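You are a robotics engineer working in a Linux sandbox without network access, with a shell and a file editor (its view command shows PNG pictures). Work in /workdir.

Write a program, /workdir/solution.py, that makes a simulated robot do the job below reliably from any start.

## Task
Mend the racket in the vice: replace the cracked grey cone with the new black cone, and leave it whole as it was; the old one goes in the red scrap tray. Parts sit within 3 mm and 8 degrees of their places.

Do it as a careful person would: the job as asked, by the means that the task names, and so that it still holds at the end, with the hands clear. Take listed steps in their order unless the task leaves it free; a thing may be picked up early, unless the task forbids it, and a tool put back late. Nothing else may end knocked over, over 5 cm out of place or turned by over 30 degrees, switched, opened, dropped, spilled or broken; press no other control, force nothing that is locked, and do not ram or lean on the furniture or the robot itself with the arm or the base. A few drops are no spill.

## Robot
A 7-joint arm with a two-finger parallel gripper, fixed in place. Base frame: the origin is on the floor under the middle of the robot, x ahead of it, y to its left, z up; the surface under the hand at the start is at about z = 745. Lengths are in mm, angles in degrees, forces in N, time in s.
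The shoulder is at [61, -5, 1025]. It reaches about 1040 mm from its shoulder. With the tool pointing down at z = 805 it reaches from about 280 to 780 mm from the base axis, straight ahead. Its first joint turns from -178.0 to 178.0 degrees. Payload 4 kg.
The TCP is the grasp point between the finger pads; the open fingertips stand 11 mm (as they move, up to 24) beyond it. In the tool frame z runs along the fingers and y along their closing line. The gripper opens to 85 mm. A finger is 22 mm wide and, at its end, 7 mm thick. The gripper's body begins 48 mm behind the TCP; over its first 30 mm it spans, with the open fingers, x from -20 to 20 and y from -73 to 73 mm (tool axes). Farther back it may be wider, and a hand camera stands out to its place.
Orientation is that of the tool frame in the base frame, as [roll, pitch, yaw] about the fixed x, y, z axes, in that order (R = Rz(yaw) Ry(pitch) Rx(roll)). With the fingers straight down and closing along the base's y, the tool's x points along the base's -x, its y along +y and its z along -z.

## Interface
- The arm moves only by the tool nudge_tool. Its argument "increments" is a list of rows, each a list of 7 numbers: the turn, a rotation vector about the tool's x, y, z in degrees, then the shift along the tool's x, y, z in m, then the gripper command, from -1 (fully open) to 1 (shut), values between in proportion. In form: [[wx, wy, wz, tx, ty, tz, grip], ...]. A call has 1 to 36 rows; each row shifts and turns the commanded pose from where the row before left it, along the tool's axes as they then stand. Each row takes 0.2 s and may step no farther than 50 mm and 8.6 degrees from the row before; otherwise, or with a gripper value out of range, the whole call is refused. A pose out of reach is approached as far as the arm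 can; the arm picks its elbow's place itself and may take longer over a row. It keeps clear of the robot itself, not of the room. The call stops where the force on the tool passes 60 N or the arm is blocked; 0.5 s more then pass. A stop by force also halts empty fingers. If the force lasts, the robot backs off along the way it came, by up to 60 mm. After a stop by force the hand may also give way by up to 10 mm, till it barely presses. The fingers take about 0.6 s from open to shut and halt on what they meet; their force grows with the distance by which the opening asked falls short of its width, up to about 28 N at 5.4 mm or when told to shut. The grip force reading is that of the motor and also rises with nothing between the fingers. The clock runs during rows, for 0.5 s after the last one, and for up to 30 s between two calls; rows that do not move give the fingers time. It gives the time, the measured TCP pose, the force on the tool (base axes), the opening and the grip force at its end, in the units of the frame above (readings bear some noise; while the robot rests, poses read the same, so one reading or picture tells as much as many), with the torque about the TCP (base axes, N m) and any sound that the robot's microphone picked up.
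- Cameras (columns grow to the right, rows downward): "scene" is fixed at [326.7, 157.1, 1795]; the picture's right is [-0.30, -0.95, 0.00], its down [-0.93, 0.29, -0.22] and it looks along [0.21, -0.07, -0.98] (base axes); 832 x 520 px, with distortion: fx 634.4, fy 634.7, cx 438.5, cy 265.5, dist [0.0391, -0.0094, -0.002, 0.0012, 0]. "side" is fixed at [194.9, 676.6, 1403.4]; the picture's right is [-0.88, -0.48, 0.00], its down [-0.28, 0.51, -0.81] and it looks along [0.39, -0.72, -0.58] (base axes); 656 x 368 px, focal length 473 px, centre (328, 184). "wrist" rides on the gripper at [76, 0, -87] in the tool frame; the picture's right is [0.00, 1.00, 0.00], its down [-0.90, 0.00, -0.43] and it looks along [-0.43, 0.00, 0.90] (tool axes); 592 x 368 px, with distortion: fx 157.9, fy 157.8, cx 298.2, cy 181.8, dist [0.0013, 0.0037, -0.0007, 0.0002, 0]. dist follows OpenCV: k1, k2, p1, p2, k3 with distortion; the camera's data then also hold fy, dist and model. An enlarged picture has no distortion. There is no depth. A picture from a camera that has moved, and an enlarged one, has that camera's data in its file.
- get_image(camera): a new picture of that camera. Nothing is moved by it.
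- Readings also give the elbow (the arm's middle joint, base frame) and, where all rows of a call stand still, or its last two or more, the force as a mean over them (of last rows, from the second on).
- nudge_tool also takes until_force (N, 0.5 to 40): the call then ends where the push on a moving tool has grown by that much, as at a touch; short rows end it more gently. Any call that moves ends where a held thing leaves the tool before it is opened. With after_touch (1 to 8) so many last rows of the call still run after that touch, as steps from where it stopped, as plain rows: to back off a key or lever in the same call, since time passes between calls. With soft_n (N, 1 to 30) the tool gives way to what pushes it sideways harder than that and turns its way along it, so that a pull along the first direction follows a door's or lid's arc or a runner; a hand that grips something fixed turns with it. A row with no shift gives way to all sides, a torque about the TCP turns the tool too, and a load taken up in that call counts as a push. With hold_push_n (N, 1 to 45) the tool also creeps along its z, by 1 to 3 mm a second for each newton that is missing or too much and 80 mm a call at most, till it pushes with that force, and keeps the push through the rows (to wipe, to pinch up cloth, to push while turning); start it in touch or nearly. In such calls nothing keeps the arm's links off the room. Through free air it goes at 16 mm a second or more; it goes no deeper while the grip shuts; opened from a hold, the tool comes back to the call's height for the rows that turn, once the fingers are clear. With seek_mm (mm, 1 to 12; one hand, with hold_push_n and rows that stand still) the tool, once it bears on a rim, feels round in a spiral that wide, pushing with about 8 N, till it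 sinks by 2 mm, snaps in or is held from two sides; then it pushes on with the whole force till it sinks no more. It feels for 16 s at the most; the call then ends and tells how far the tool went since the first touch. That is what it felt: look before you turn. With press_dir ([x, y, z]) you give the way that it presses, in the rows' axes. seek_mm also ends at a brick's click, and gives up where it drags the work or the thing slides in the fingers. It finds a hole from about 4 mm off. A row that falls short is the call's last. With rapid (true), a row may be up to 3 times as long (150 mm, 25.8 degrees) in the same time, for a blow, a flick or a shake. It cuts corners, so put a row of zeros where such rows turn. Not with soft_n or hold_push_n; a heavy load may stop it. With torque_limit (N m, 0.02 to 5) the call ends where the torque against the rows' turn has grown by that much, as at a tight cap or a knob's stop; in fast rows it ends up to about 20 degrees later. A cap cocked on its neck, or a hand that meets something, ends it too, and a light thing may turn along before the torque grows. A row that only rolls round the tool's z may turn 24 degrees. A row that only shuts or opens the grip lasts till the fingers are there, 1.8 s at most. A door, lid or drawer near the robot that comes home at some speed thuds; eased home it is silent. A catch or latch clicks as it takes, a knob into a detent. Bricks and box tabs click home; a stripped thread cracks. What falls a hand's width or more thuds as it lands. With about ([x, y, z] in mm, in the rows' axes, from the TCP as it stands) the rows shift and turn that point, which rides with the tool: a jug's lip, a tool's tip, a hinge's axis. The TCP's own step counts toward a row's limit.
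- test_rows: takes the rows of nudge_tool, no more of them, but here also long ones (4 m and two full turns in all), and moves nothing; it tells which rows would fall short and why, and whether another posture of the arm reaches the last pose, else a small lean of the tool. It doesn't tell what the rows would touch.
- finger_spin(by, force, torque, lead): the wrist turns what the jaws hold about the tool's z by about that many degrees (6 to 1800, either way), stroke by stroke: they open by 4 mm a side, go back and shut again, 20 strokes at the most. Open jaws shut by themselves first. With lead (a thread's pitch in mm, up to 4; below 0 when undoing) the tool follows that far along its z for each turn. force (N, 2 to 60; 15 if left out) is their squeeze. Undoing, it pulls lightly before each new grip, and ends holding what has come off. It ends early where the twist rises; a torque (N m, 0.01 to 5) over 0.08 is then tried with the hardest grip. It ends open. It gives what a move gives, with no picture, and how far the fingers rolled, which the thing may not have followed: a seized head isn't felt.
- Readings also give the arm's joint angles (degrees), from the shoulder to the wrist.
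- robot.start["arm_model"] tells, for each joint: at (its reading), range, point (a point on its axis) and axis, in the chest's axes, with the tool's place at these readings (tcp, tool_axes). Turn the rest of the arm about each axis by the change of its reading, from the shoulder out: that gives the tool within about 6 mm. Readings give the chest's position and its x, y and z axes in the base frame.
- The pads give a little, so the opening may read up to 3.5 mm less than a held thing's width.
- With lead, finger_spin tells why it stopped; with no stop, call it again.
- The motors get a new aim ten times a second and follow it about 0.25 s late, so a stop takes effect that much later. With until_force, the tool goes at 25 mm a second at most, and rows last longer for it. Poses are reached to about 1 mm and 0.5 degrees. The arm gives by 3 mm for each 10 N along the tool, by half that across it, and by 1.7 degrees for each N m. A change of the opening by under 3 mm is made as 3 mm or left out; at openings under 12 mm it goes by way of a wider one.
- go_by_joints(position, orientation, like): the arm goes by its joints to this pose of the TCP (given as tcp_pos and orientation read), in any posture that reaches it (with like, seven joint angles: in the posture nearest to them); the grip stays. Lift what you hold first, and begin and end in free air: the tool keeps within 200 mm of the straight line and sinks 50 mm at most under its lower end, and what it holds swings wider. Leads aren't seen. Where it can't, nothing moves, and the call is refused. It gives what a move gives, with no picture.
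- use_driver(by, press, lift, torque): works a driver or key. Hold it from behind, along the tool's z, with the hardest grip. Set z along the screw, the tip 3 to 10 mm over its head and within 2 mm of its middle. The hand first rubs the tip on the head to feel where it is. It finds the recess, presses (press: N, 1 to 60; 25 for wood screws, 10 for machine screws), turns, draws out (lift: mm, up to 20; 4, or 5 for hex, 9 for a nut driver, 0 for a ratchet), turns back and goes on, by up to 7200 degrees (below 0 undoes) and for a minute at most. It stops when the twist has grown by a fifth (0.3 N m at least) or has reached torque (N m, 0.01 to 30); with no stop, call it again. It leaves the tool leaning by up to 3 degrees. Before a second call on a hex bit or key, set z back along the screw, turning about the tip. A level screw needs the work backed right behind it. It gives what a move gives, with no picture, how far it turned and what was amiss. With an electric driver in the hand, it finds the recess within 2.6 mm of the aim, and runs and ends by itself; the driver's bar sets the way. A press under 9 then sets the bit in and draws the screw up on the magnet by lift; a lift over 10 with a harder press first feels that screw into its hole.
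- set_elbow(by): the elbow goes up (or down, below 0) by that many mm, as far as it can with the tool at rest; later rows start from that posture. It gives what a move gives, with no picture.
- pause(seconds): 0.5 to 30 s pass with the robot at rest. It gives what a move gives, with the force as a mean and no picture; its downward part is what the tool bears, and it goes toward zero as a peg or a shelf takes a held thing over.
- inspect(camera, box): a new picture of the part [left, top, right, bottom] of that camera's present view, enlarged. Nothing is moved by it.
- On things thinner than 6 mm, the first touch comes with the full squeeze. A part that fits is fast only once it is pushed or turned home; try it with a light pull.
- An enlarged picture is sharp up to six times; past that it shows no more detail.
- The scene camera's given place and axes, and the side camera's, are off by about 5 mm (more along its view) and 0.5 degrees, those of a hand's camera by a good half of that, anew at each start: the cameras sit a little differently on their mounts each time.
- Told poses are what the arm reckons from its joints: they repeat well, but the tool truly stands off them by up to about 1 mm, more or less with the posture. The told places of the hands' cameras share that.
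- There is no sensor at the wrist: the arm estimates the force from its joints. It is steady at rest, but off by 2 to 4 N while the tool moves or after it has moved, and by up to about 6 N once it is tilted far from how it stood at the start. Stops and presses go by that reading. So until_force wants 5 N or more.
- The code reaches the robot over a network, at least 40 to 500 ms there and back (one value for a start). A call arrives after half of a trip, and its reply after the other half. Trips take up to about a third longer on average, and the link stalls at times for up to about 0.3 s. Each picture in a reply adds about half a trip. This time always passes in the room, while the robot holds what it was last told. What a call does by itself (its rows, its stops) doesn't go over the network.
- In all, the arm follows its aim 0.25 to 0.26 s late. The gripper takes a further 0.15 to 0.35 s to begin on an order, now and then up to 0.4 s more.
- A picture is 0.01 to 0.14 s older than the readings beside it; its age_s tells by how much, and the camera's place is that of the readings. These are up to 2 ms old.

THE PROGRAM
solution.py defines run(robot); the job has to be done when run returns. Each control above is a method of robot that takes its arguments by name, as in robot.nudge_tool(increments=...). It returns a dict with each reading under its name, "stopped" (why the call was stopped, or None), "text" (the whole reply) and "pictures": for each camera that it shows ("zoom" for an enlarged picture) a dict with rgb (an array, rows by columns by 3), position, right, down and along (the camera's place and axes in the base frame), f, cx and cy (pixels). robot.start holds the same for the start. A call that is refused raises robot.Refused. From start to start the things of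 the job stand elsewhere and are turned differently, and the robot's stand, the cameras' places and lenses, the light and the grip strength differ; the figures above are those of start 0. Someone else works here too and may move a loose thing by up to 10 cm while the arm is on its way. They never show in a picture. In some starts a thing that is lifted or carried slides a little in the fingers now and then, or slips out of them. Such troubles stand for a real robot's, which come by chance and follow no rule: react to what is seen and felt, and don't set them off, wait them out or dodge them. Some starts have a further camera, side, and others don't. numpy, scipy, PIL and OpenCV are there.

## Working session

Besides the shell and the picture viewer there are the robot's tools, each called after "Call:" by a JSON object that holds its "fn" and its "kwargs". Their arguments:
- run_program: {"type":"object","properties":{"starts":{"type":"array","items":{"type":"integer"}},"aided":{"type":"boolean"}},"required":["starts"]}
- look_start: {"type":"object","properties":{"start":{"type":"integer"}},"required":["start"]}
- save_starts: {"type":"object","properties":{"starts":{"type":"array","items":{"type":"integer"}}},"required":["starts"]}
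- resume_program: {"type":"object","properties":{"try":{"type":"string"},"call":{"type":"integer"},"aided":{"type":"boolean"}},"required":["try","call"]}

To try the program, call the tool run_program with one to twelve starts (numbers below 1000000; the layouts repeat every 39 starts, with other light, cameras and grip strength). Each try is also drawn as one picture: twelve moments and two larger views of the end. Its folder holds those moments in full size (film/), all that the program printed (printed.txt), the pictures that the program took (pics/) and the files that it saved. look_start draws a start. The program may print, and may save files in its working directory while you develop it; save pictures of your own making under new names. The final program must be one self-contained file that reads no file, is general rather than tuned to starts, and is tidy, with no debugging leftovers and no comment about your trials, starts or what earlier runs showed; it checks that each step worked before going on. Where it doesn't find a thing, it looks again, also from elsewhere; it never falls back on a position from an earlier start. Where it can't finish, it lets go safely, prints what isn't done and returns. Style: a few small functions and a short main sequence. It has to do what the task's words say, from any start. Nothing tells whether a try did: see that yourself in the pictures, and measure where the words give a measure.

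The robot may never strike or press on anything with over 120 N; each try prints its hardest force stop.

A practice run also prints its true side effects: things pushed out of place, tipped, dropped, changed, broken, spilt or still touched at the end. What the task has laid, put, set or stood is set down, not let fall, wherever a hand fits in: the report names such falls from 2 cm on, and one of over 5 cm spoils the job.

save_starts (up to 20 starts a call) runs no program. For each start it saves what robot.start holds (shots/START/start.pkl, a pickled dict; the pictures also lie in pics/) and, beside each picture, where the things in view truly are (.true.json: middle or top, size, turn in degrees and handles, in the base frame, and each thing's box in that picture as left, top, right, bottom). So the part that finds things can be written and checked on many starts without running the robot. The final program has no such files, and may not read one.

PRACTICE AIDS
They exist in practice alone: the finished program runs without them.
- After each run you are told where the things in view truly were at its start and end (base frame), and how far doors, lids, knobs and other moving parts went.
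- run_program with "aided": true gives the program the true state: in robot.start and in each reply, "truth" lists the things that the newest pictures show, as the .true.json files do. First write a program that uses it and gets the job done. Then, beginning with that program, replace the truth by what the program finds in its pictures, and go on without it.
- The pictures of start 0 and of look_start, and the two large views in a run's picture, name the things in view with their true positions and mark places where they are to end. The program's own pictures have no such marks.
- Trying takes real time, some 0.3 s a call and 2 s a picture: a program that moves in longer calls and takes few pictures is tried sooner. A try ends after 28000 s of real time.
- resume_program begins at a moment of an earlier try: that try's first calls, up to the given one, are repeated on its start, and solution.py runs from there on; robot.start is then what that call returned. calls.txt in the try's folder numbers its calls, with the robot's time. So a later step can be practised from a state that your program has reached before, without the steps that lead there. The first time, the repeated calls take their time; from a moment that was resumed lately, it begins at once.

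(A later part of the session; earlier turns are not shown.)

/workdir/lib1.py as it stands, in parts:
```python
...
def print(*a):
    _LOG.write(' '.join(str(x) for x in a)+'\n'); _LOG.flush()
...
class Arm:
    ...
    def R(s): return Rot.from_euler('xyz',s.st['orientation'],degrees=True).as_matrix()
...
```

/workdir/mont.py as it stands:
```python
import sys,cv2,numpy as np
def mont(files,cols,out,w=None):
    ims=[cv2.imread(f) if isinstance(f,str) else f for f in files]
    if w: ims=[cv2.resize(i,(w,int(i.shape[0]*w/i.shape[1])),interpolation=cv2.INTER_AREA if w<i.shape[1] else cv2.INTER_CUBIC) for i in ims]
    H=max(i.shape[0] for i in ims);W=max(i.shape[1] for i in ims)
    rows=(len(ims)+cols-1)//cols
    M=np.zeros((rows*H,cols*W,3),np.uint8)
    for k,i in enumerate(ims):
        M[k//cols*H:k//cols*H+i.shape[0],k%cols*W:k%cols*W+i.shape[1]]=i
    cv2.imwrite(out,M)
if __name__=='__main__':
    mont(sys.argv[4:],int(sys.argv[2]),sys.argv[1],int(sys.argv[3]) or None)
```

Call:
{"fn": "run_program", "kwargs": {"starts": [118,159,199,244,287,329,370,411,453,495,537,577], "aided": true}}

```text
start 118: the program ran to its end; ended at 220 s after 153 calls; force stops 0; side effects: none; picture: runs/008_start118/film.png
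truly, at the start (base frame, mm): new black cone middle [443.0, 80.0, 758.0], turned 50.0 degrees; blue collar middle [646.0, 162.0, 804.0], turned -90.0 degrees; orange racket handle middle [646.0, 234.0, 804.0], turned 90.0 degrees; balance ring middle [646.0, 304.0, 804.0], turned -90.0 degrees; white butt cap middle [646.0, 321.0, 805.0], turned -90.0 degrees; cracked grey cone middle [646.0, 133.0, 804.0], turned -90.0 degrees; red scrap tray top [604.0, 185.0, 749.0], turned -146.0 degrees
truly, at the end (base frame, mm): new black cone middle [646.0, 132.0, 805.0], turned -175.0 degrees; blue collar middle [646.0, 162.0, 804.0], turned -180.0 degrees; orange racket handle middle [646.0, 234.0, 804.0], turned -180.0 degrees; balance ring middle [646.0, 304.0, 804.0], turned 0.0 degrees; white butt cap middle [646.0, 321.0, 805.0], turned -1.0 degrees; cracked grey cone middle [487.0, 376.0, 758.0], turned 90.0 degrees; red scrap tray top [604.0, 185.0, 749.0], turned -146.0 degrees; red scrap tray middle [604.0, 185.0, 759.0], turned -146.0 degrees; handle leaflet middle [890.0, 293.0, 878.0], turned -83.0 degrees

start 159: the program ran to its end; ended at 277 s after 153 calls; force stops 0; side effects: none; picture: runs/008_start159/film.png
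truly, at the start (base frame, mm): new black cone middle [426.0, 44.0, 758.0], turned 107.0 degrees; blue collar middle [646.0, 112.0, 804.0], turned -90.0 degrees; orange racket handle middle [646.0, 185.0, 804.0], turned 90.0 degrees; balance ring middle [646.0, 255.0, 804.0], turned -90.0 degrees; white butt cap middle [646.0, 271.0, 805.0], turned -90.0 degrees; cracked grey cone middle [646.0, 83.0, 804.0], turned -90.0 degrees; red scrap tray top [624.0, 210.0, 749.0], turned -12.0 degrees; red scrap tray middle [624.0, 210.0, 759.0], turned -12.0 degrees
truly, at the end (base frame, mm): new black cone middle [646.0, 83.0, 805.0], turned -1.0 degrees; blue collar middle [646.0, 112.0, 804.0], turned 0.0 degrees; orange racket handle middle [646.0, 184.0, 804.0], turned 0.0 degrees; balance ring middle [646.0, 254.0, 804.0], turned -180.0 degrees; white butt cap middle [646.0, 271.0, 805.0], turned -175.0 degrees; cracked grey cone middle [486.0, 326.0, 758.0], turned 90.0 degrees; red scrap tray top [624.0, 210.0, 749.0], turned -12.0 degrees; red scrap tray middle [624.0, 210.0, 759.0], turned -12.0 degrees; handle leaflet middle [887.0, 54.0, 878.0], turned -85.0 degrees

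start 199: the program ran to its end; ended at 216 s after 153 calls; force stops 0; side effects: none; picture: runs/008_start199/film.png
truly, at the start (base frame, mm): new black cone middle [358.0, 44.0, 758.0], turned 76.0 degrees; blue collar middle [596.0, 212.0, 804.0], turned -90.0 degrees; orange racket handle middle [596.0, 285.0, 804.0], turned 90.0 degrees; balance ring middle [596.0, 355.0, 804.0], turned -90.0 degrees; white butt cap middle [596.0, 371.0, 805.0], turned -90.0 degrees; cracked grey cone middle [596.0, 183.0, 804.0], turned -90.0 degrees; red scrap tray top [596.0, 442.0, 749.0], turned 154.0 degrees
truly, at the end (base frame, mm): new black cone middle [596.0, 183.0, 805.0], turned -179.0 degrees; blue collar middle [596.0, 212.0, 805.0], turned -177.0 degrees; orange racket handle middle [596.0, 284.0, 804.0], turned 0.0 degrees; balance ring middle [596.0, 354.0, 804.0], turned 0.0 degrees; white butt cap middle [596.0, 371.0, 805.0], turned 0.0 degrees; cracked grey cone middle [436.0, 427.0, 758.0], turned 90.0 degrees; red scrap tray top [596.0, 442.0, 749.0], turned 154.0 degrees; red scrap tray middle [596.0, 442.0, 759.0], turned 154.0 degrees; handle leaflet middle [821.0, 326.0, 878.0], turned -95.0 degrees

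start 244: the program ran to its end; ended at 218 s after 153 calls; force stops 0; side effects: none; picture: runs/008_start244/film.png
truly, at the start (base frame, mm): new black cone middle [363.0, 47.0, 758.0], turned 116.0 degrees; blue collar middle [596.0, 162.0, 804.0], turned -90.0 degrees; orange racket handle middle [596.0, 235.0, 804.0], turned 90.0 degrees; balance ring middle [596.0, 305.0, 804.0], turned -90.0 degrees; white butt cap middle [596.0, 321.0, 805.0], turned -90.0 degrees; cracked grey cone middle [596.0, 133.0, 804.0], turned -90.0 degrees; red scrap tray top [674.0, 195.0, 749.0], turned -69.0 degrees; red scrap tray middle [674.0, 195.0, 759.0], turned -69.0 degrees
truly, at the end (base frame, mm): new black cone middle [596.0, 133.0, 804.0], turned 180.0 degrees; blue collar middle [596.0, 162.0, 804.0], turned 0.0 degrees; orange racket handle middle [596.0, 234.0, 804.0], turned 0.0 degrees; balance ring middle [596.0, 304.0, 804.0], turned 0.0 degrees; white butt cap middle [596.0, 321.0, 805.0], turned -1.0 degrees; cracked grey cone middle [436.0, 377.0, 758.0], turned 90.0 degrees; red scrap tray top [674.0, 195.0, 749.0], turned -69.0 degrees; red scrap tray middle [674.0, 195.0, 759.0], turned -69.0 degrees; handle leaflet middle [865.0, 111.0, 878.0], turned -88.0 degrees

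start 287: the program ran to its end; ended at 234 s after 153 calls; force stops 0; side effects: none; picture: runs/008_start287/film.png
truly, at the start (base frame, mm): new black cone middle [497.0, -108.0, 758.0], turned 102.0 degrees; blue collar middle [596.0, 62.0, 804.0], turned -90.0 degrees; orange racket handle middle [596.0, 135.0, 804.0], turned 90.0 degrees; balance ring middle [596.0, 205.0, 804.0], turned -90.0 degrees; white butt cap middle [596.0, 221.0, 805.0], turned -90.0 degrees; cracked grey cone middle [596.0, 33.0, 804.0], turned -90.0 degrees; red scrap tray top [604.0, 295.0, 749.0], turned 1.0 degrees
truly, at the end (base frame, mm): new black cone middle [596.0, 33.0, 804.0], turned -180.0 degrees; blue collar middle [596.0, 62.0, 804.0], turned 0.0 degrees; orange racket handle middle [596.0, 134.0, 804.0], turned 0.0 degrees; balance ring middle [596.0, 204.0, 804.0], turned 0.0 degrees; white butt cap middle [596.0, 221.0, 805.0], turned -1.0 degrees; cracked grey cone middle [436.0, 276.0, 758.0], turned 90.0 degrees; red scrap tray top [604.0, 295.0, 749.0], turned 1.0 degrees; red scrap tray middle [604.0, 295.0, 759.0], turned 1.0 degrees; handle leaflet middle [797.0, 69.0, 878.0], turned -90.0 degrees

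start 329: the program ran to its end; ended at 268 s after 153 calls; force stops 0; side effects: none; picture: runs/008_start329/film.png
truly, at the start (base frame, mm): new black cone middle [469.0, -84.0, 758.0], turned 99.0 degrees; blue collar middle [646.0, 112.0, 804.0], turned -90.0 degrees; orange racket handle middle [646.0, 185.0, 804.0], turned 90.0 degrees; balance ring middle [646.0, 255.0, 804.0], turned -90.0 degrees; white butt cap middle [646.0, 271.0, 805.0], turned -90.0 degrees; cracked grey cone middle [646.0, 83.0, 804.0], turned -90.0 degrees; red scrap tray top [613.0, 243.0, 749.0], turned -73.0 degrees
truly, at the end (base frame, mm): new black cone middle [646.0, 83.0, 804.0], turned -180.0 degrees; blue collar middle [646.0, 112.0, 804.0], turned -180.0 degrees; orange racket handle middle [646.0, 184.0, 804.0], turned -180.0 degrees; balance ring middle [646.0, 254.0, 804.0], turned -180.0 degrees; white butt cap middle [646.0, 271.0, 805.0], turned 0.0 degrees; cracked grey cone middle [487.0, 328.0, 758.0], turned 90.0 degrees; red scrap tray top [613.0, 243.0, 749.0], turned -73.0 degrees; red scrap tray middle [613.0, 243.0, 759.0], turned -73.0 degrees; handle leaflet middle [848.0, 206.0, 878.0], turned -94.0 degrees

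start 370: the program ran to its end; ended at 224 s after 153 calls; force stops 0; side effects: none; picture: runs/008_start370/film.png
truly, at the start (base frame, mm): new black cone middle [444.0, 46.0, 758.0], turned 60.0 degrees; blue collar middle [696.0, 162.0, 804.0], turned -90.0 degrees; orange racket handle middle [696.0, 235.0, 804.0], turned 90.0 degrees; balance ring middle [696.0, 305.0, 804.0], turned -90.0 degrees; white butt cap middle [696.0, 321.0, 805.0], turned -90.0 degrees; cracked grey cone middle [696.0, 133.0, 804.0], turned -90.0 degrees; red scrap tray top [583.0, 165.0, 749.0], turned -176.0 degrees; red scrap tray middle [583.0, 165.0, 759.0], turned -176.0 degrees
truly, at the end (base frame, mm): new black cone middle [696.0, 133.0, 804.0], turned 0.0 degrees; blue collar middle [696.0, 162.0, 804.0], turned 0.0 degrees; orange racket handle middle [696.0, 234.0, 804.0], turned 0.0 degrees; balance ring middle [696.0, 304.0, 804.0], turned 0.0 degrees; white butt cap middle [696.0, 321.0, 805.0], turned 0.0 degrees; cracked grey cone middle [536.0, 376.0, 758.0], turned 90.0 degrees; red scrap tray top [583.0, 165.0, 749.0], turned -176.0 degrees; red scrap tray middle [583.0, 165.0, 759.0], turned -176.0 degrees; handle leaflet middle [915.0, 145.0, 878.0], turned -97.0 degrees

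start 411: the program ran to its end; ended at 239 s after 153 calls; force stops 0; side effects: none; picture: runs/008_start411/film.png
truly, at the start (base frame, mm): new black cone middle [522.0, 13.0, 758.0], turned 119.0 degrees; blue collar middle [696.0, 112.0, 804.0], turned -90.0 degrees; orange racket handle middle [696.0, 185.0, 804.0], turned 90.0 degrees; balance ring middle [696.0, 255.0, 804.0], turned -90.0 degrees; white butt cap middle [696.0, 271.0, 805.0], turned -90.0 degrees; cracked grey cone middle [696.0, 83.0, 804.0], turned -90.0 degrees; red scrap tray top [539.0, 151.0, 749.0], turned -56.0 degrees; red scrap tray middle [539.0, 151.0, 759.0], turned -56.0 degrees
truly, at the end (base frame, mm): new black cone middle [696.0, 83.0, 804.0], turned 0.0 degrees; blue collar middle [696.0, 112.0, 804.0], turned 0.0 degrees; orange racket handle middle [696.0, 184.0, 804.0], turned 0.0 degrees; balance ring middle [696.0, 254.0, 804.0], turned 0.0 degrees; white butt cap middle [696.0, 271.0, 805.0], turned 0.0 degrees; cracked grey cone middle [537.0, 327.0, 758.0], turned 90.0 degrees; red scrap tray top [539.0, 151.0, 749.0], turned -56.0 degrees; red scrap tray middle [539.0, 151.0, 759.0], turned -56.0 degrees; handle leaflet middle [922.0, 138.0, 878.0], turned -88.0 degrees

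start 453: the program ran to its end; ended at 233 s after 153 calls; force stops 0; side effects: none; picture: runs/008_start453/film.png
truly, at the start (base frame, mm): new black cone middle [494.0, 110.0, 758.0], turned 121.0 degrees; blue collar middle [646.0, 162.0, 804.0], turned -90.0 degrees; orange racket handle middle [646.0, 234.0, 804.0], turned 90.0 degrees; balance ring middle [646.0, 304.0, 804.0], turned -90.0 degrees; white butt cap middle [646.0, 321.0, 805.0], turned -90.0 degrees; cracked grey cone middle [646.0, 133.0, 804.0], turned -90.0 degrees; red scrap tray top [712.0, 156.0, 749.0], turned -77.0 degrees
truly, at the end (base frame, mm): new black cone middle [646.0, 132.0, 804.0], turned 0.0 degrees; blue collar middle [646.0, 162.0, 804.0], turned -180.0 degrees; orange racket handle middle [646.0, 234.0, 804.0], turned 0.0 degrees; balance ring middle [646.0, 304.0, 804.0], turned 0.0 degrees; white butt cap middle [646.0, 321.0, 805.0], turned 0.0 degrees; cracked grey cone middle [485.0, 376.0, 758.0], turned 90.0 degrees; red scrap tray top [712.0, 156.0, 749.0], turned -77.0 degrees; red scrap tray middle [712.0, 156.0, 759.0], turned -77.0 degrees; handle leaflet middle [909.0, 160.0, 878.0], turned -87.0 degrees

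start 495: the program ran to its end; ended at 214 s after 153 calls; force stops 0; side effects: none; picture: runs/008_start495/film.png
truly, at the start (base frame, mm): new black cone middle [375.0, -22.0, 758.0], turned 59.0 degrees; blue collar middle [596.0, 162.0, 804.0], turned -90.0 degrees; orange racket handle middle [596.0, 235.0, 804.0], turned 90.0 degrees; balance ring middle [596.0, 305.0, 804.0], turned -90.0 degrees; white butt cap middle [596.0, 321.0, 805.0], turned -90.0 degrees; cracked grey cone middle [596.0, 133.0, 804.0], turned -90.0 degrees; red scrap tray top [689.0, 301.0, 749.0], turned -23.0 degrees
truly, at the end (base frame, mm): new black cone middle [596.0, 133.0, 804.0], turned -180.0 degrees; blue collar middle [596.0, 162.0, 804.0], turned -180.0 degrees; orange racket handle middle [596.0, 234.0, 804.0], turned -180.0 degrees; balance ring middle [596.0, 304.0, 804.0], turned -180.0 degrees; white butt cap middle [596.0, 321.0, 805.0], turned 0.0 degrees; cracked grey cone middle [437.0, 377.0, 758.0], turned 90.0 degrees; red scrap tray top [689.0, 301.0, 749.0], turned -23.0 degrees; red scrap tray middle [689.0, 301.0, 759.0], turned -23.0 degrees; handle leaflet middle [880.0, 210.0, 878.0], turned -90.0 degrees

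start 537: the program ran to its end; ended at 261 s after 153 calls; force stops 0; side effects: none; picture: runs/008_start537/film.png
truly, at the start (base frame, mm): new black cone middle [526.0, 103.0, 758.0], turned 65.0 degrees; blue collar middle [646.0, 212.0, 804.0], turned -90.0 degrees; orange racket handle middle [646.0, 284.0, 804.0], turned 90.0 degrees; balance ring middle [646.0, 354.0, 804.0], turned -90.0 degrees; white butt cap middle [646.0, 371.0, 805.0], turned -90.0 degrees; cracked grey cone middle [646.0, 183.0, 804.0], turned -90.0 degrees; red scrap tray top [641.0, 384.0, 749.0], turned 127.0 degrees
truly, at the end (base frame, mm): new black cone middle [646.0, 183.0, 804.0], turned 0.0 degrees; blue collar middle [646.0, 212.0, 804.0], turned 0.0 degrees; orange racket handle middle [646.0, 284.0, 804.0], turned 0.0 degrees; balance ring middle [646.0, 354.0, 804.0], turned 0.0 degrees; white butt cap middle [646.0, 371.0, 805.0], turned -1.0 degrees; cracked grey cone middle [486.0, 426.0, 758.0], turned 90.0 degrees; red scrap tray top [641.0, 384.0, 749.0], turned 127.0 degrees; red scrap tray middle [641.0, 384.0, 759.0], turned 127.0 degrees; handle leaflet middle [902.0, 383.0, 878.0], turned -91.0 degrees

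start 577: the program ran to its end; ended at 271 s after 153 calls; force stops 0; side effects: none; picture: runs/008_start577/film.png
truly, at the start (base frame, mm): new black cone middle [546.0, -237.0, 758.0], turned 52.0 degrees; blue collar middle [696.0, -138.0, 804.0], turned -90.0 degrees; orange racket handle middle [696.0, -65.0, 804.0], turned 90.0 degrees; balance ring middle [696.0, 5.0, 804.0], turned -90.0 degrees; white butt cap middle [696.0, 21.0, 805.0], turned -90.0 degrees; cracked grey cone middle [696.0, -167.0, 804.0], turned -90.0 degrees; red scrap tray top [714.0, -124.0, 749.0], turned -127.0 degrees; red scrap tray middle [714.0, -124.0, 759.0], turned -127.0 degrees
truly, at the end (base frame, mm): new black cone middle [696.0, -167.0, 805.0], turned 0.0 degrees; blue collar middle [696.0, -138.0, 805.0], turned 0.0 degrees; orange racket handle middle [696.0, -66.0, 804.0], turned 0.0 degrees; balance ring middle [696.0, 4.0, 804.0], turned 0.0 degrees; white butt cap middle [696.0, 21.0, 805.0], turned -179.0 degrees; cracked grey cone middle [536.0, 76.0, 758.0], turned 90.0 degrees; red scrap tray top [714.0, -124.0, 749.0], turned -127.0 degrees; red scrap tray middle [714.0, -124.0, 759.0], turned -127.0 degrees; handle leaflet middle [980.0, -14.0, 878.0], turned -91.0 degrees
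```

```bash
cd /workdir/runs; for d in 008*; do echo $d; grep -E "^   (rel|laid|at)" $d/log.txt | python3 -c "
import sys,re
for l in sys.stdin:
    v=[float(x) for x in re.search(r'\[(.*)\]',l).group(1).split()]
    t=l.split()[-1]
    if max(map(abs,v))>2.2 or (t.isdigit() and abs(int(t)-90)>1): print('   ',l.strip())
"; grep -E "enter.*stopped|left|slip|thud" $d/log.txt | cut -c1-220; done; grep -h -o "stopped in row [0-9]*: [^\"\[]*" 008*/log.txt | sed 's/row [0-9]*//' | sort | uniq -c
```

```text
008_start118
    rel cap [ 0.1 -0.3  1. ] -91.0 93
008_start159
008_start199
008_start244
008_start287
008_start329
    rel collar [ 0.5 -1.8  2.4] 84.0 89
008_start370
    rel handle [ 0.2 -0.5 -1.7] -83.0 92
008_start411
    rel cap [-0.4 -0.7  2.6] -90.0 94
    laid [-0. -3.  0.] 90
008_start453
    rel collar [-0.  -2.3  3.3] 83.0 88
    rel handle [ 0.  -0.1 -0.2] -91.0 92
enter      t=153 p=[645.6 331.9 818.3] e=[-0.4  5.8 -0.7] [ 0.1 -0.2  0.3] F=[1.8, 0.3, -0.9] op=26.8 gf=36.4 stopped in row 7: the force on the tool changed by as much as was aske 
008_start495
008_start537
008_start577
    rel handle [-0.6 -0.2 -2.1] -86.0 94
    rel cap [ 0.1 -0.3  1.5] -99.0 93
     10 stopped in : the force on the tool changed by as much as was ask 
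     45 stopped in : the force on the tool changed by as much as was aske 
```

```bash
cd /workdir/runs; python3 ../mont.py ../v/a.png 3 640 008_start118/hand_side.png 008_start199/hand_side.png 008_start577/hand_side.png 008_start118/*surveyA.png 008_start118/*surveyB.png 008_start118/*fingers.png 008_start577/*surveyA.png  008_start577/*racket.png 008_start577/*above_cap.png; python3 - <<'E'
import pickle,glob,numpy as np
np.set_printoptions(precision=3,suppress=True)
for d in sorted(glob.glob('008*'))[:6]:
    s=pickle.load(open(glob.glob(d+'/*surveyA.pkl')[0],'rb')); P=s['pic']; R=s['R']
    print(R.T@(P['position']-s['p']),R.T@P['along'],R.T@P['right'],P['f'],P['fy'],P['cx'],P['cy'],P['dist'])
E
```

```text
[ 77.101  -0.384 -85.569] [-0.432 -0.     0.902] [-0.001  1.    -0.   ] 157.9 157.8 298.2 181.8 [ 0.001  0.004 -0.001  0.     0.   ]
[ 75.902  -1.017 -85.964] [-0.43  -0.     0.903] [0. 1. 0.] 157.9 157.8 298.2 181.8 [ 0.001  0.004 -0.001  0.     0.   ]
[ 77.301  -0.279 -85.97 ] [-0.429  0.002  0.903] [ 0.001  1.    -0.002] 157.9 157.8 298.2 181.8 [ 0.001  0.004 -0.001  0.     0.   ]
[ 76.55   -0.4   -85.834] [-0.43  -0.001  0.903] [0.    1.    0.001] 157.9 157.8 298.2 181.8 [ 0.001  0.004 -0.001  0.     0.   ]
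[ 75.804   0.936 -85.936] [-0.431 -0.001  0.902] [0.001 1.    0.001] 157.9 157.8 298.2 181.8 [ 0.001  0.004 -0.001  0.     0.   ]
[ 75.999  -0.883 -85.867] [-0.43   0.002  0.903] [ 0.002  1.    -0.001] 157.9 157.8 298.2 181.8 [ 0.001  0.004 -0.001  0.     0.   ][ WARN:0@0.016] global loadsave.cpp:275 findDecoder imread_('008_start577/hand_side.png'): can't open/read file: check file path/integrity
Traceback (most recent call last):
  File "/workdir/runs/../mont.py", line 12, in <module>
    mont(sys.argv[4:],int(sys.argv[2]),sys.argv[1],int(sys.argv[3]) or None)
    ~~~~^^^^^^^^^^^^^^^^^^^^^^^^^^^^^^^^^^^^^^^^^^^^^^^^^^^^^^^^^^^^^^^^^^^^
  File "/workdir/runs/../mont.py", line 4, in mont
    if w: ims=[cv2.resize(i,(w,int(i.shape[0]*w/i.shape[1])),interpolation=cv2.INTER_AREA if w<i.shape[1] else cv2.INTER_CUBIC) for i in ims]
                                   ^^^^^^^
AttributeError: 'NoneType' object has no attribute 'shape'
```

View /workdir/v/a.png

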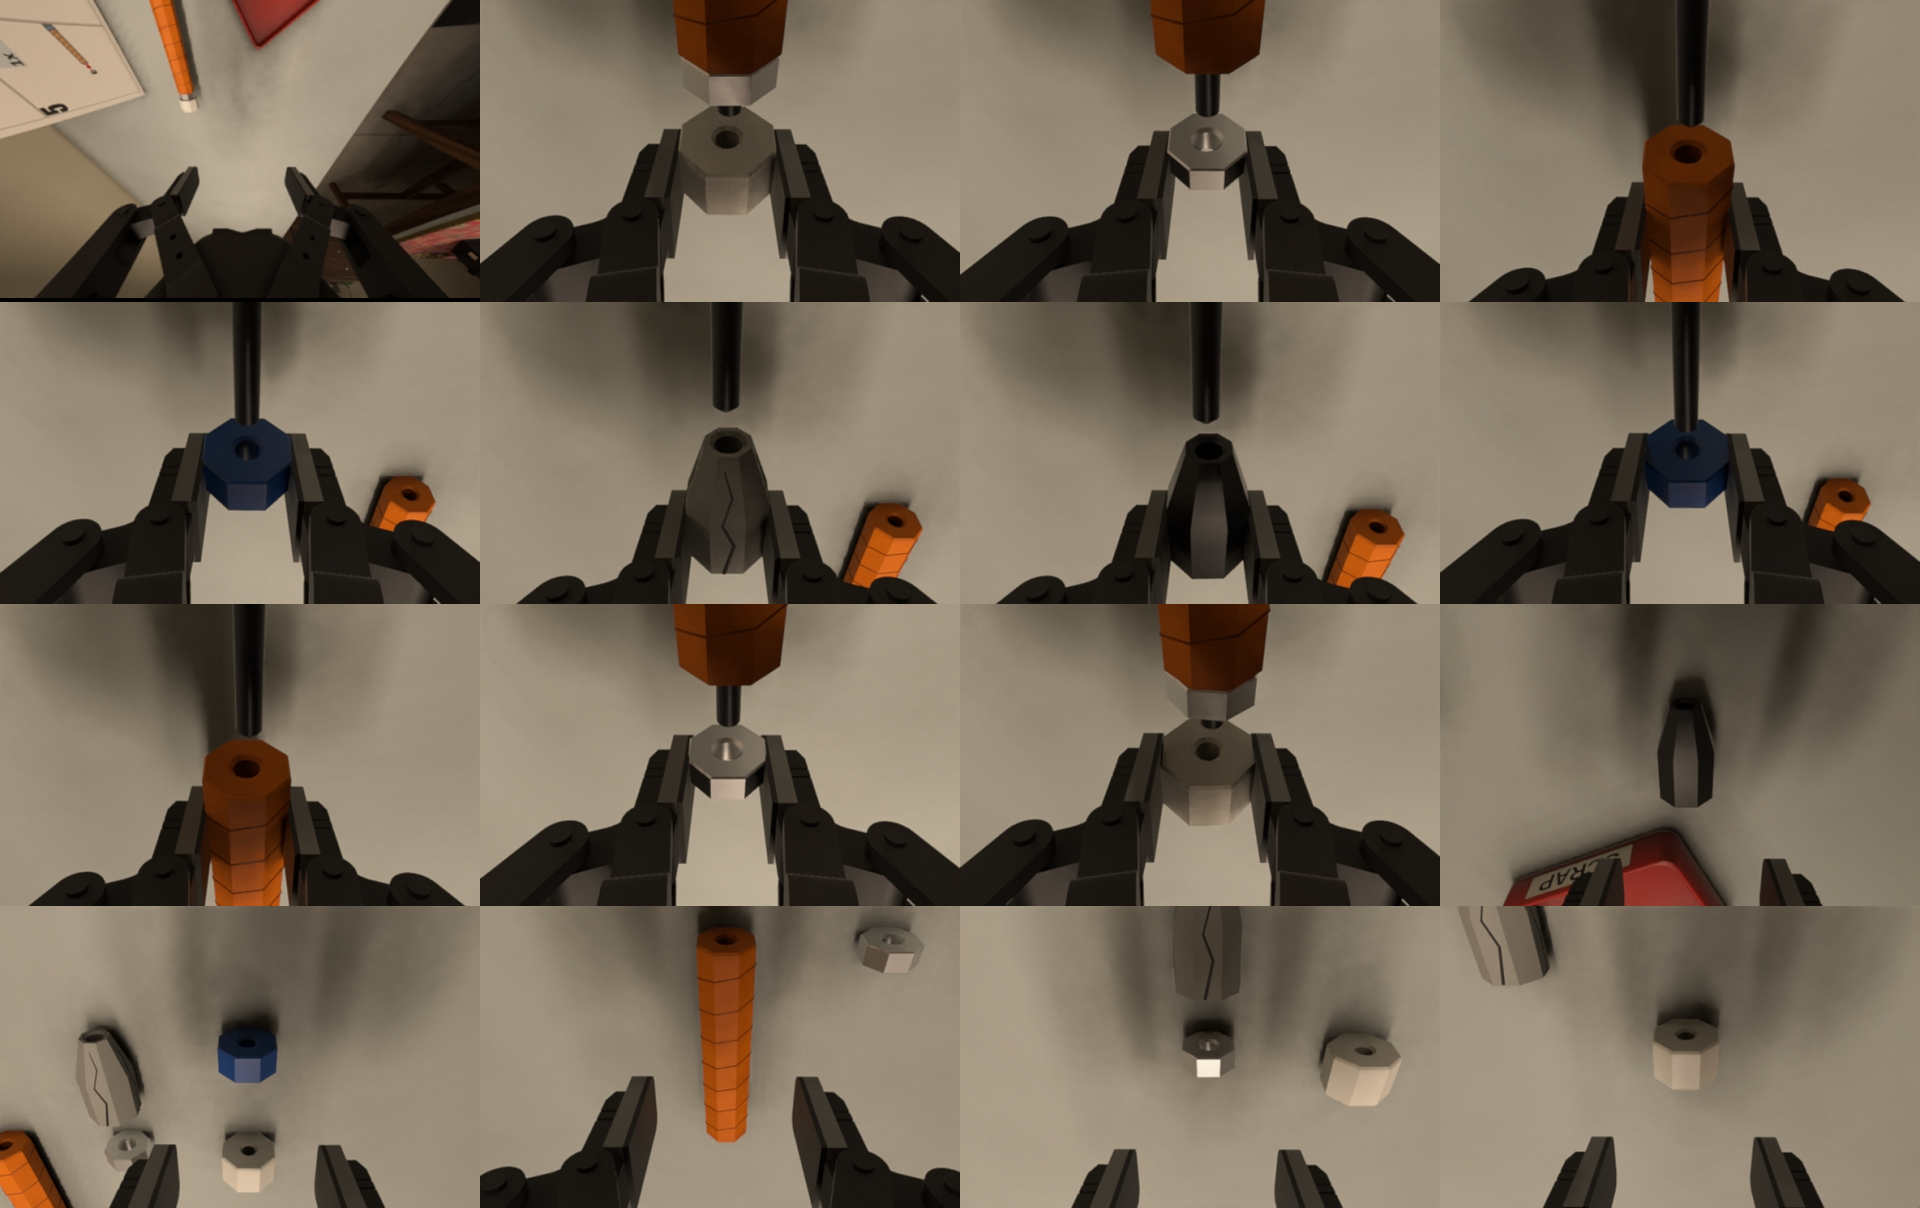

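```bash
cd /workdir/runs; ls 008*/hand_side.png | tr '\n' ' '; python3 ../mont.py ../v/c.png 3 600 008_start118/hand_side.png 008_start199/hand_side.png 008_start199/hand_scene.png 008_start118/*surveyA.png 008_start118/*surveyB.png 008_start118/*fingers.png 008_start577/*surveyA.png  008_start577/*racket.png 008_start577/*above_cap.png
```

```text
008_start118/hand_side.png 008_start159/hand_side.png 008_start199/hand_side.png 008_start244/hand_side.png 008_start287/hand_side.png 008_start329/hand_side.png 008_start370/hand_side.png 008_start411/hand_side.png 008_start453/hand_side.png 008_start495/hand_side.png 008_start537/hand_side.png 
```

View /workdir/v/c.png

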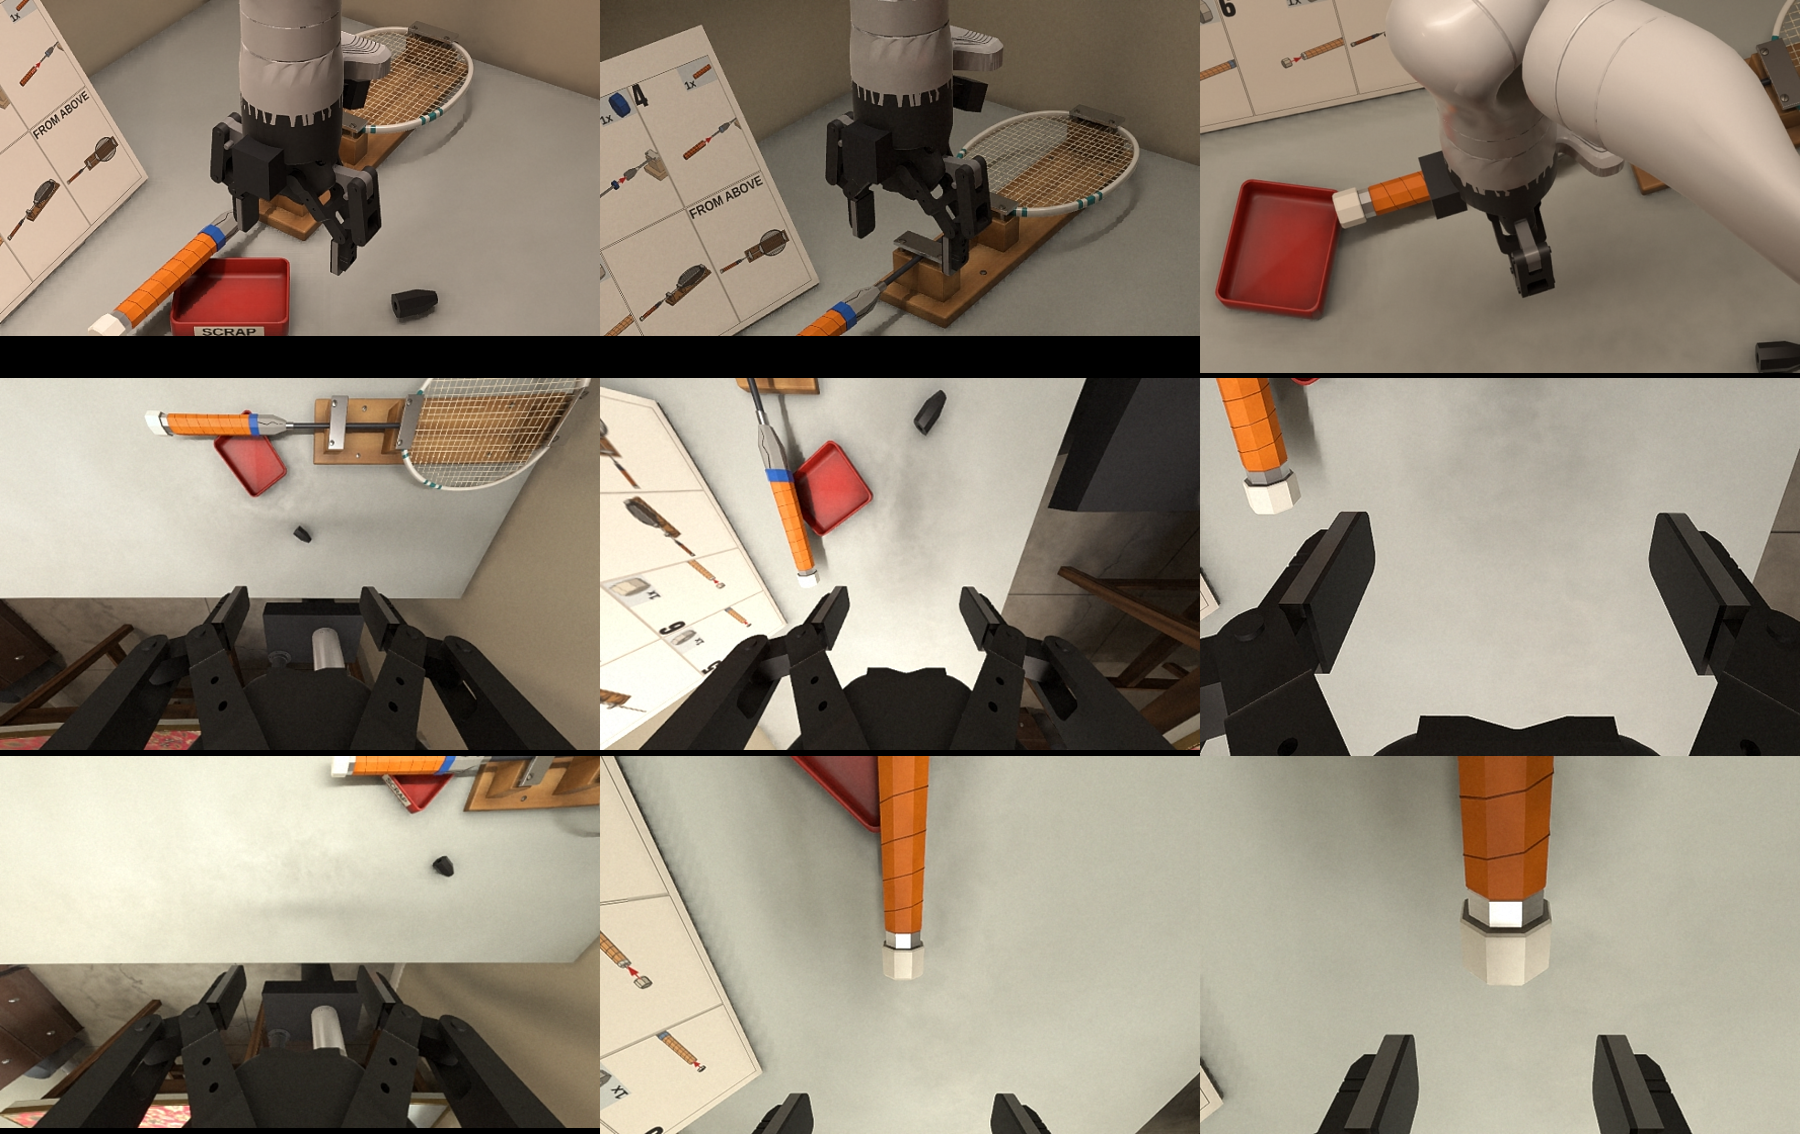

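```bash
cd /workdir; python3 - <<'E'
import pickle,glob,numpy as np
from scipy.spatial.transform import Rotation as Rot
np.set_printoptions(precision=2,suppress=True,linewidth=200)
o=[]
for i in range(39):
    s=pickle.load(open(f'shots/{i}/start.pkl','rb')); P=s['pictures']['wrist']; R=Rot.from_euler('xyz',s['orientation'],degrees=True).as_matrix()
    o.append([*(R.T@(P['position']-s['tcp_pos'])),*(R.T@P['along'])*100,P['f'],P['cx'],P['rgb'].shape[1],s['opening']])
o=np.array(o); print(o.mean(0),o.std(0))
for d in sorted(glob.glob('runs/008*'))[:5]:
    o=[]
    for f in sorted(glob.glob(d+'/[0-9]*.pkl')):
        if 'scene' in f: continue
        s=pickle.load(open(f,'rb')); P=s['pic']; R=s['R']
        o.append([*(R.T@(P['position']-s['p'])),*(R.T@P['along'])*100])
    o=np.array(o); print(d,o.mean(0),o.std(0))
E
```

```text
[ 76.34   0.08 -85.64 -43.04  -0.01  90.26 157.9  298.2  592.    85.18] [0.68 0.62 0.21 0.08 0.1  0.04 0.   0.   0.   0.09]
runs/008_start118 [ 76.38  -0.79 -85.6  -43.07   0.07  90.25] [0.33 0.2  0.17 0.07 0.08 0.03]
runs/008_start159 [ 75.89   0.25 -85.78 -43.08  -0.05  90.24] [0.25 0.38 0.29 0.1  0.13 0.05]
runs/008_start199 [ 76.34  -0.68 -85.78 -42.87  -0.06  90.34] [0.26 0.24 0.22 0.06 0.08 0.03]
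runs/008_start244 [ 75.85  -0.23 -85.71 -43.04  -0.06  90.26] [0.25 0.21 0.22 0.07 0.06 0.03]
runs/008_start287 [ 77.32   0.33 -85.91 -43.08   0.1   90.24] [0.35 0.28 0.2  0.06 0.09 0.03]
```

```bash
cd /workdir; cat > vis.py <<'E'
import numpy as np, cv2, pickle, glob
from scipy.optimize import differential_evolution
from scipy.spatial.transform import Rotation
np.set_printoptions(precision=2,suppress=True,linewidth=200)
UP=np.array([0,0,1.])
def pose(at=(0,0,0),order='Z',*angles):
    m=np.eye(4); m[:3,3]=at
    if angles: m[:3,:3]=Rotation.from_euler(order,angles if len(order)>1 else angles[0],degrees=True).as_matrix()
    return m
def apply(m,pts): return pts@np.swapaxes(m[...,:3,:3],-1,-2)+m[...,None,:3,3]
class View:
    def __init__(s,pic,shift=np.zeros(3)):
        s.rgb=pic['rgb'].astype(np.float32); s.f=pic['f']; s.c=np.array([pic['cx'],pic['cy']])
        s.axes=np.array([pic['right'],pic['down'],pic['along']]); s.eye=pic['position']+shift@s.axes
        img=cv2.GaussianBlur(np.sqrt(s.rgb+4),(0,0),1.1)
        field=((cv2.Sobel(img,-1,1,0)+1j*cv2.Sobel(img,-1,0,1))**2).sum(axis=2)
        power=np.abs(field)+1e-6
        field*=(power/cv2.dilate(power,np.ones((5,5))))**2/(power+12*np.median(power))
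        s.sharp=np.dstack([field.real,field.imag]).astype(np.float32)
    def edges(s,blur): return cv2.GaussianBlur(s.sharp,(0,0),blur)*np.hypot(1,1.15*blur)
    def project(s,pts):
        c=(pts-s.eye)@s.axes.T
        return s.c+s.f*c[...,:2]/np.maximum(c[...,2:],1)
    def floor(s,px,z):
        rays=np.c_[(px-s.c)/s.f,np.ones(len(px))]@s.axes
        return s.eye+rays*(z-s.eye[2])/np.minimum(rays[:,2:],-1e-3)
def outline(segs,gap=2.0):
    rows=[]
    for a,b,n1,n2 in segs:
        a,b=np.array(a,float),np.array(b,float); L=np.linalg.norm(b-a); n=max(1,round(L/gap))
        rows+=[[a+(b-a)*(k+.5)/n,(b-a)/L,n1,n2] for k in range(n)]
    return np.array(rows,float).transpose(1,0,2)
def octagon(profile,bores=(),gap=2.0):
    """profile: (s, width across flats) from front (x=0) to rear."""
    def corner(i,k):
        a=(k+.5)*np.pi/4; r=profile[i][1]/2/np.cos(np.pi/8); return [profile[i][0],r*np.cos(a),r*np.sin(a)]
    def facet(i,k):
        if i<0: return [-1,0,0]
        if i>=len(profile)-1: return [1,0,0]
        ds=profile[i+1][0]-profile[i][0]; dr=(profile[i+1][1]-profile[i][1])/2; a=k*np.pi/4
        return np.array([-dr,ds*np.cos(a),ds*np.sin(a)])/np.hypot(ds,dr)
    segs=[]
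    for k in range(8):
        for i in range(len(profile)):
            segs.append((corner(i,k-1),corner(i,k),facet(i-1,k),facet(i,k)))
            if i+1<len(profile) and profile[i+1][0]-profile[i][0]>3: segs.append((corner(i,k),corner(i+1,k),facet(i,k),facet(i,k+1)))
    for s,d in bores:
        ring=[[s,d/2*np.cos(a),d/2*np.sin(a)] for a in np.linspace(0,2*np.pi,17)]; n=[1 if s else -1,0,0]
        segs+=[(a,b,n,n) for a,b in zip(ring,ring[1:])]
    return outline(segs,gap)
def visible(view,model,poses):
    eye=np.einsum('bij,bi->bj',poses[:,:3,:3],view.eye-poses[:,:3,3])[:,None]-model[0]
    return np.maximum((eye*model[2]).sum(-1),(eye*model[3]).sum(-1))>0
def match(view,field,model,poses):
    px=view.project(apply(poses,model[0])); t=view.project(apply(poses,model[0]+model[1]*.5))-px
    t/=np.linalg.norm(t,axis=-1,keepdims=True)+1e-9
    e=cv2.remap(field,px.astype(np.float32),None,cv2.INTER_LINEAR)
    hit=e[...,0]*(t[...,1]**2-t[...,0]**2)-e[...,1]*2*t[...,0]*t[...,1]
    seen=visible(view,model,poses)
    return (hit*seen).sum(1)/(seen.sum(1)+1)
def fit(views,model,start,span,blurs=(3,1),pop=12):
    """span: +- along and about the axes of start (mm, deg)."""
    span=np.array(span,float); free=span>0
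    def poses(x):
        d=np.zeros((x.shape[1],6)); d[:,free]=x.T
        m=np.tile(np.eye(4),(len(d),1,1)); m[:,:3,3]=d[:,:3]; m[:,:3,:3]=Rotation.from_rotvec(d[:,3:],degrees=True).as_matrix()
        return start@m
    fields=[sum(v.edges(b) for b in blurs)/len(blurs) for v in views]
    r=differential_evolution(lambda x:-sum(match(v,f,model,poses(x)) for v,f in zip(views,fields)),list(zip(-span[free],span[free])),popsize=pop,maxiter=60,tol=1e-3,seed=0,polish=False,vectorized=True,updating='deferred',strategy='randtobest1bin',recombination=.9,init='sobol')
    best=poses(r.x[:,None])
    return best[0],float(np.mean([match(v,v.edges(1),model,best) for v in views]))
def load(f,shift=np.zeros(3)):
    s=pickle.load(open(f,'rb')); s['pic']['rgb']=cv2.imread(f[:-4]+'.png')[...,::-1]
    s['view']=View(s['pic'],shift); s['T']={x['name']:x for x in s.get('truth') or [] if 'centre' in x}
    s['tool']=np.eye(4); s['tool'][:3,:3]=s['R']; s['tool'][:3,3]=s['p']
    return s
def draw(view,model,m,k=2,pad=25,gain=True):
    px=view.project(apply(m,model[0]))[visible(view,model,m[None])[0]]
    im=view.rgb[...,::-1]
    if gain: im=255*(im/255)**.6
    im=cv2.resize(im.astype(np.uint8),None,fx=k,fy=k,interpolation=cv2.INTER_CUBIC)
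    q=((px+.5)*k-.5)
    for p in q: cv2.circle(im,tuple(int(round(x)) for x in p),1,(0,255,0),-1)
    lo=np.maximum(q.min(0)-pad*k,0).astype(int); hi=(q.max(0)+pad*k).astype(int)
    return im[lo[1]:hi[1],lo[0]:hi[0]].copy()
NAMES=dict(cap='white butt cap',ring='balance ring',handle='orange racket handle',collar='blue collar',old='cracked grey cone',new='new black cone')
LEN=dict(cap=22,ring=10,handle=130,collar=14,old=45,new=45)
E
cat > t1.py <<'E'
from vis import *
from mont import mont
PROF=dict(cap=[(0,28),(1,30),(20,30),(22,26)],ring=[(0,24),(10,24)],handle=[(0,25),(130,25)],collar=[(0,27),(14,27)],new=[(0,13),(22,25),(45,25)])
PROF['old']=PROF['new']
ims=[]
for n in ['cap','ring','collar','new','handle']:
  for tag in ['before','pick']:
    s=load(glob.glob(f'runs/008_start118/*_{tag}_{n}.pkl')[0])
    c=np.array(s['T'][NAMES[n]]['centre']); h=90 if tag=='before' or n!='new' else 50
    st=pose(c,'Z',h)@pose([-LEN[n]/2,0,0]); M=octagon(PROF[n],[(0,10)])
    m,sc=fit([s['view']],M,st,[5,5,5,0,5,0])
    print(n,tag,m[:3,3]-st[:3,3],sc)
    im=draw(s['view'],M,m,3,15); ims.append(im[:480,:400])
mont(ims[0::2]+ims[1::2],5,'v/a.png')
E
time python3 t1.py
```

```text
cap before [-1.   -0.19 -1.29] 0.37353126346428095
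cap pick [-1.27 -0.68 -1.05] 0.4913463052548364
ring before [-1.19  0.82 -3.39] 0.4103190738310563
ring pick [-1.36  1.55 -5.  ] 0.4445332649409105
collar before [-0.72  1.98 -3.82] 0.4426320417615406
collar pick [-0.93  0.72 -4.46] 0.5377005451199085
new before [-1.05 -0.12 -1.51] 0.40771994428943986
new pick [-0.99  1.68 -4.4 ] 0.5135837215547834
handle before [-0.16  0.74 -2.61] 0.27479498536016367
handle pick [-0.66  0.63 -0.96] 0.5635294822482915
real	0m1.896s
user	0m1.891s
sys	0m0.131s
```

View /workdir/v/a.png

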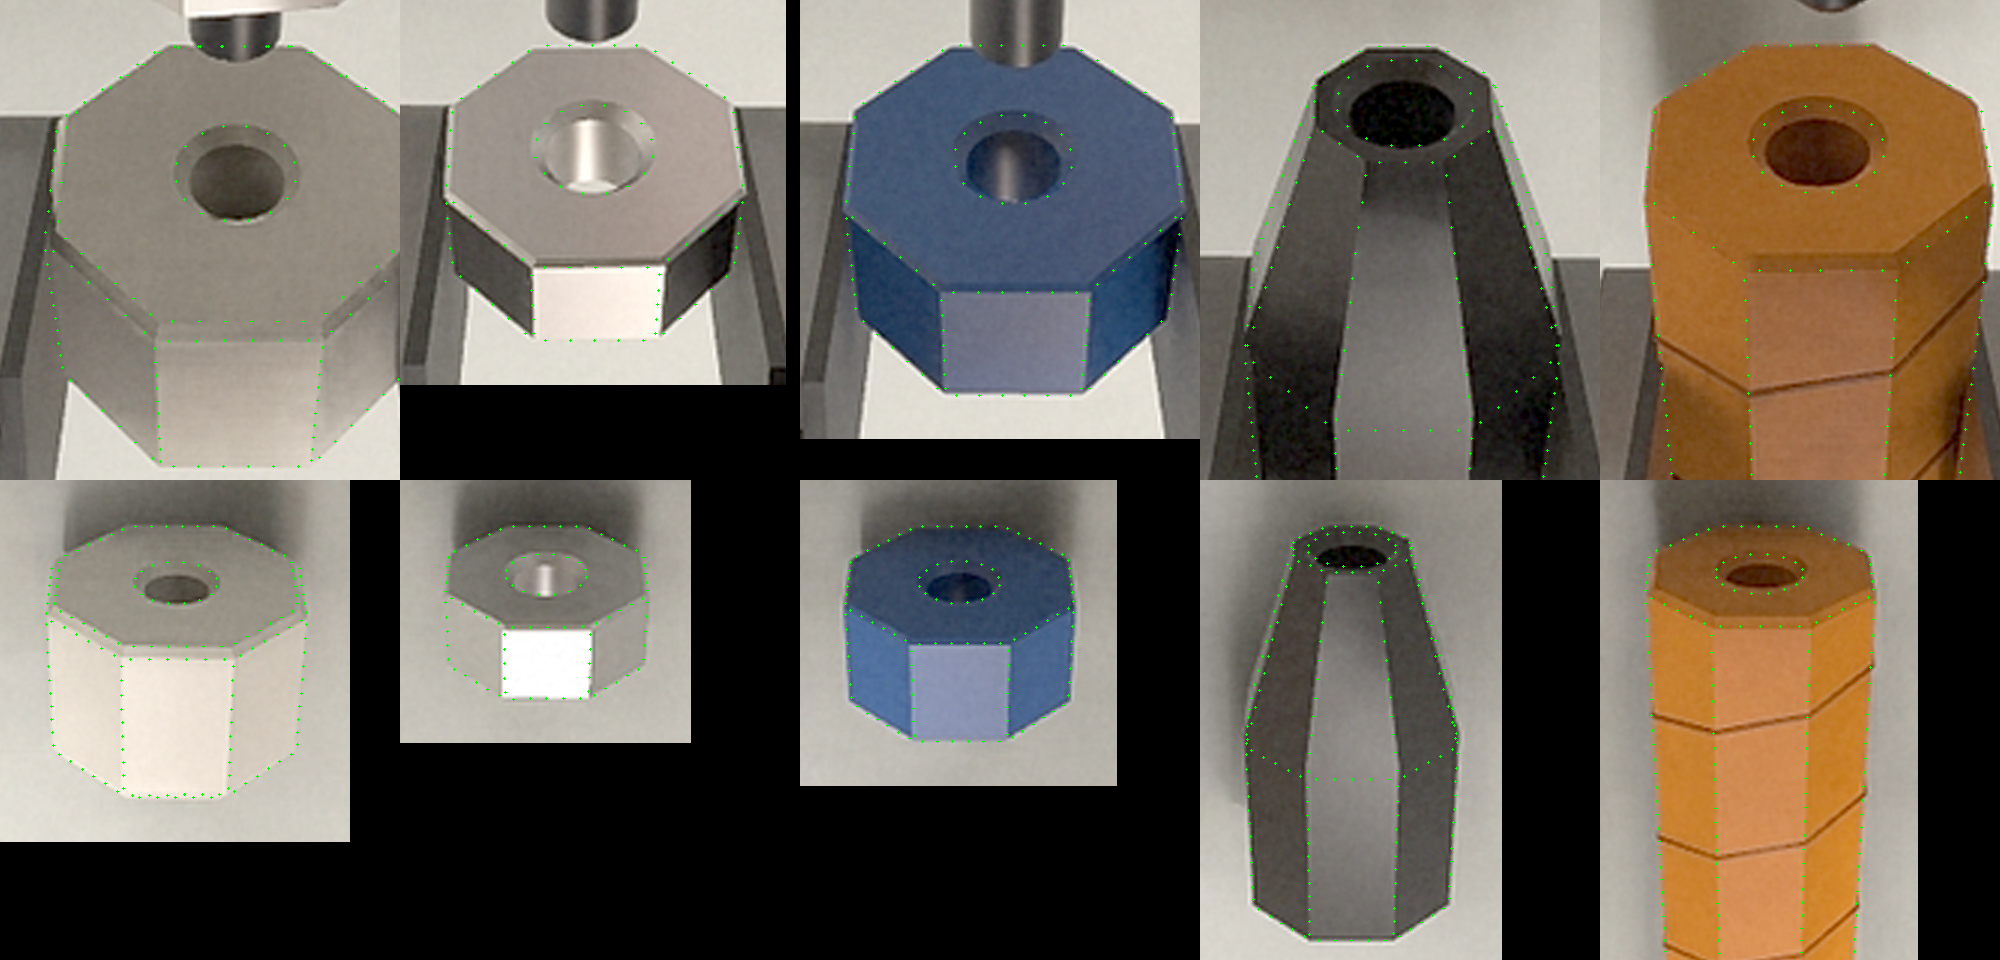

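```bash
cd /workdir; cat >> vis.py <<'E'
def pads(opening,tip=11.,thick=7.,half=11.):
    segs=[]; n=[0,0,-1]
    for s in (-1,1):
        a,b=s*opening/2,s*(opening/2+thick)
        segs+=[([half,a,tip],[half,b,tip]),([half,a,tip],[-half,a,tip]),([-half,a,tip],[-half,a,tip-35]),([half,b,tip],[half,b,tip-12])]
    return outline([(p,q,n,n) for p,q in segs],1.0)
E
cat > t2.py <<'E'
from vis import *
from mont import mont
ims=[]
for d in sorted(glob.glob('runs/008*')):
    s=load(glob.glob(d+'/*fingers.pkl')[0]); M=pads(s['opening'])
    m,sc=fit([s['view']],M,s['tool'],[7,7,9,0,0,0])
    print(d,s['opening'],s['R'].T@(m[:3,3]-s['p']),sc)
    ims.append(draw(s['view'],M,m,3,15))
mont(ims[:2],1,'v/a.png')
E
time python3 t2.py
```

```text
runs/008_start118 85.2 [-0.17  0.68  2.07] 0.5155013466122833
runs/008_start159 85.1 [-0.23  1.38  3.4 ] 0.5213319337472521
runs/008_start199 85.1 [-0.56  1.05  0.07] 0.49733726831057007
runs/008_start244 85.2 [-2.42  2.37  2.76] 0.5158727616009616
runs/008_start287 85.2 [-3.83  2.46  3.04] 0.573145469857361
runs/008_start329 85.2 [-2.01 -0.02  4.48] 0.5392740797392239
runs/008_start370 85.3 [-1.56  0.31  6.72] 0.5527821905557267
runs/008_start411 85.1 [-2.26 -0.78  0.16] 0.5289648601810519
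runs/008_start453 85.3 [-3.86 -2.8   5.29] 0.5444687088734359
runs/008_start495 85.3 [ 0.88 -0.7   2.41] 0.4955510220553577
runs/008_start537 85.2 [ 2.3  -0.32 -2.5 ] 0.5341801888079099
runs/008_start577 85.2 [-0.07 -1.31  1.93] 0.5340817377995437
real	0m1.514s
user	0m1.613s
sys	0m0.096s
```

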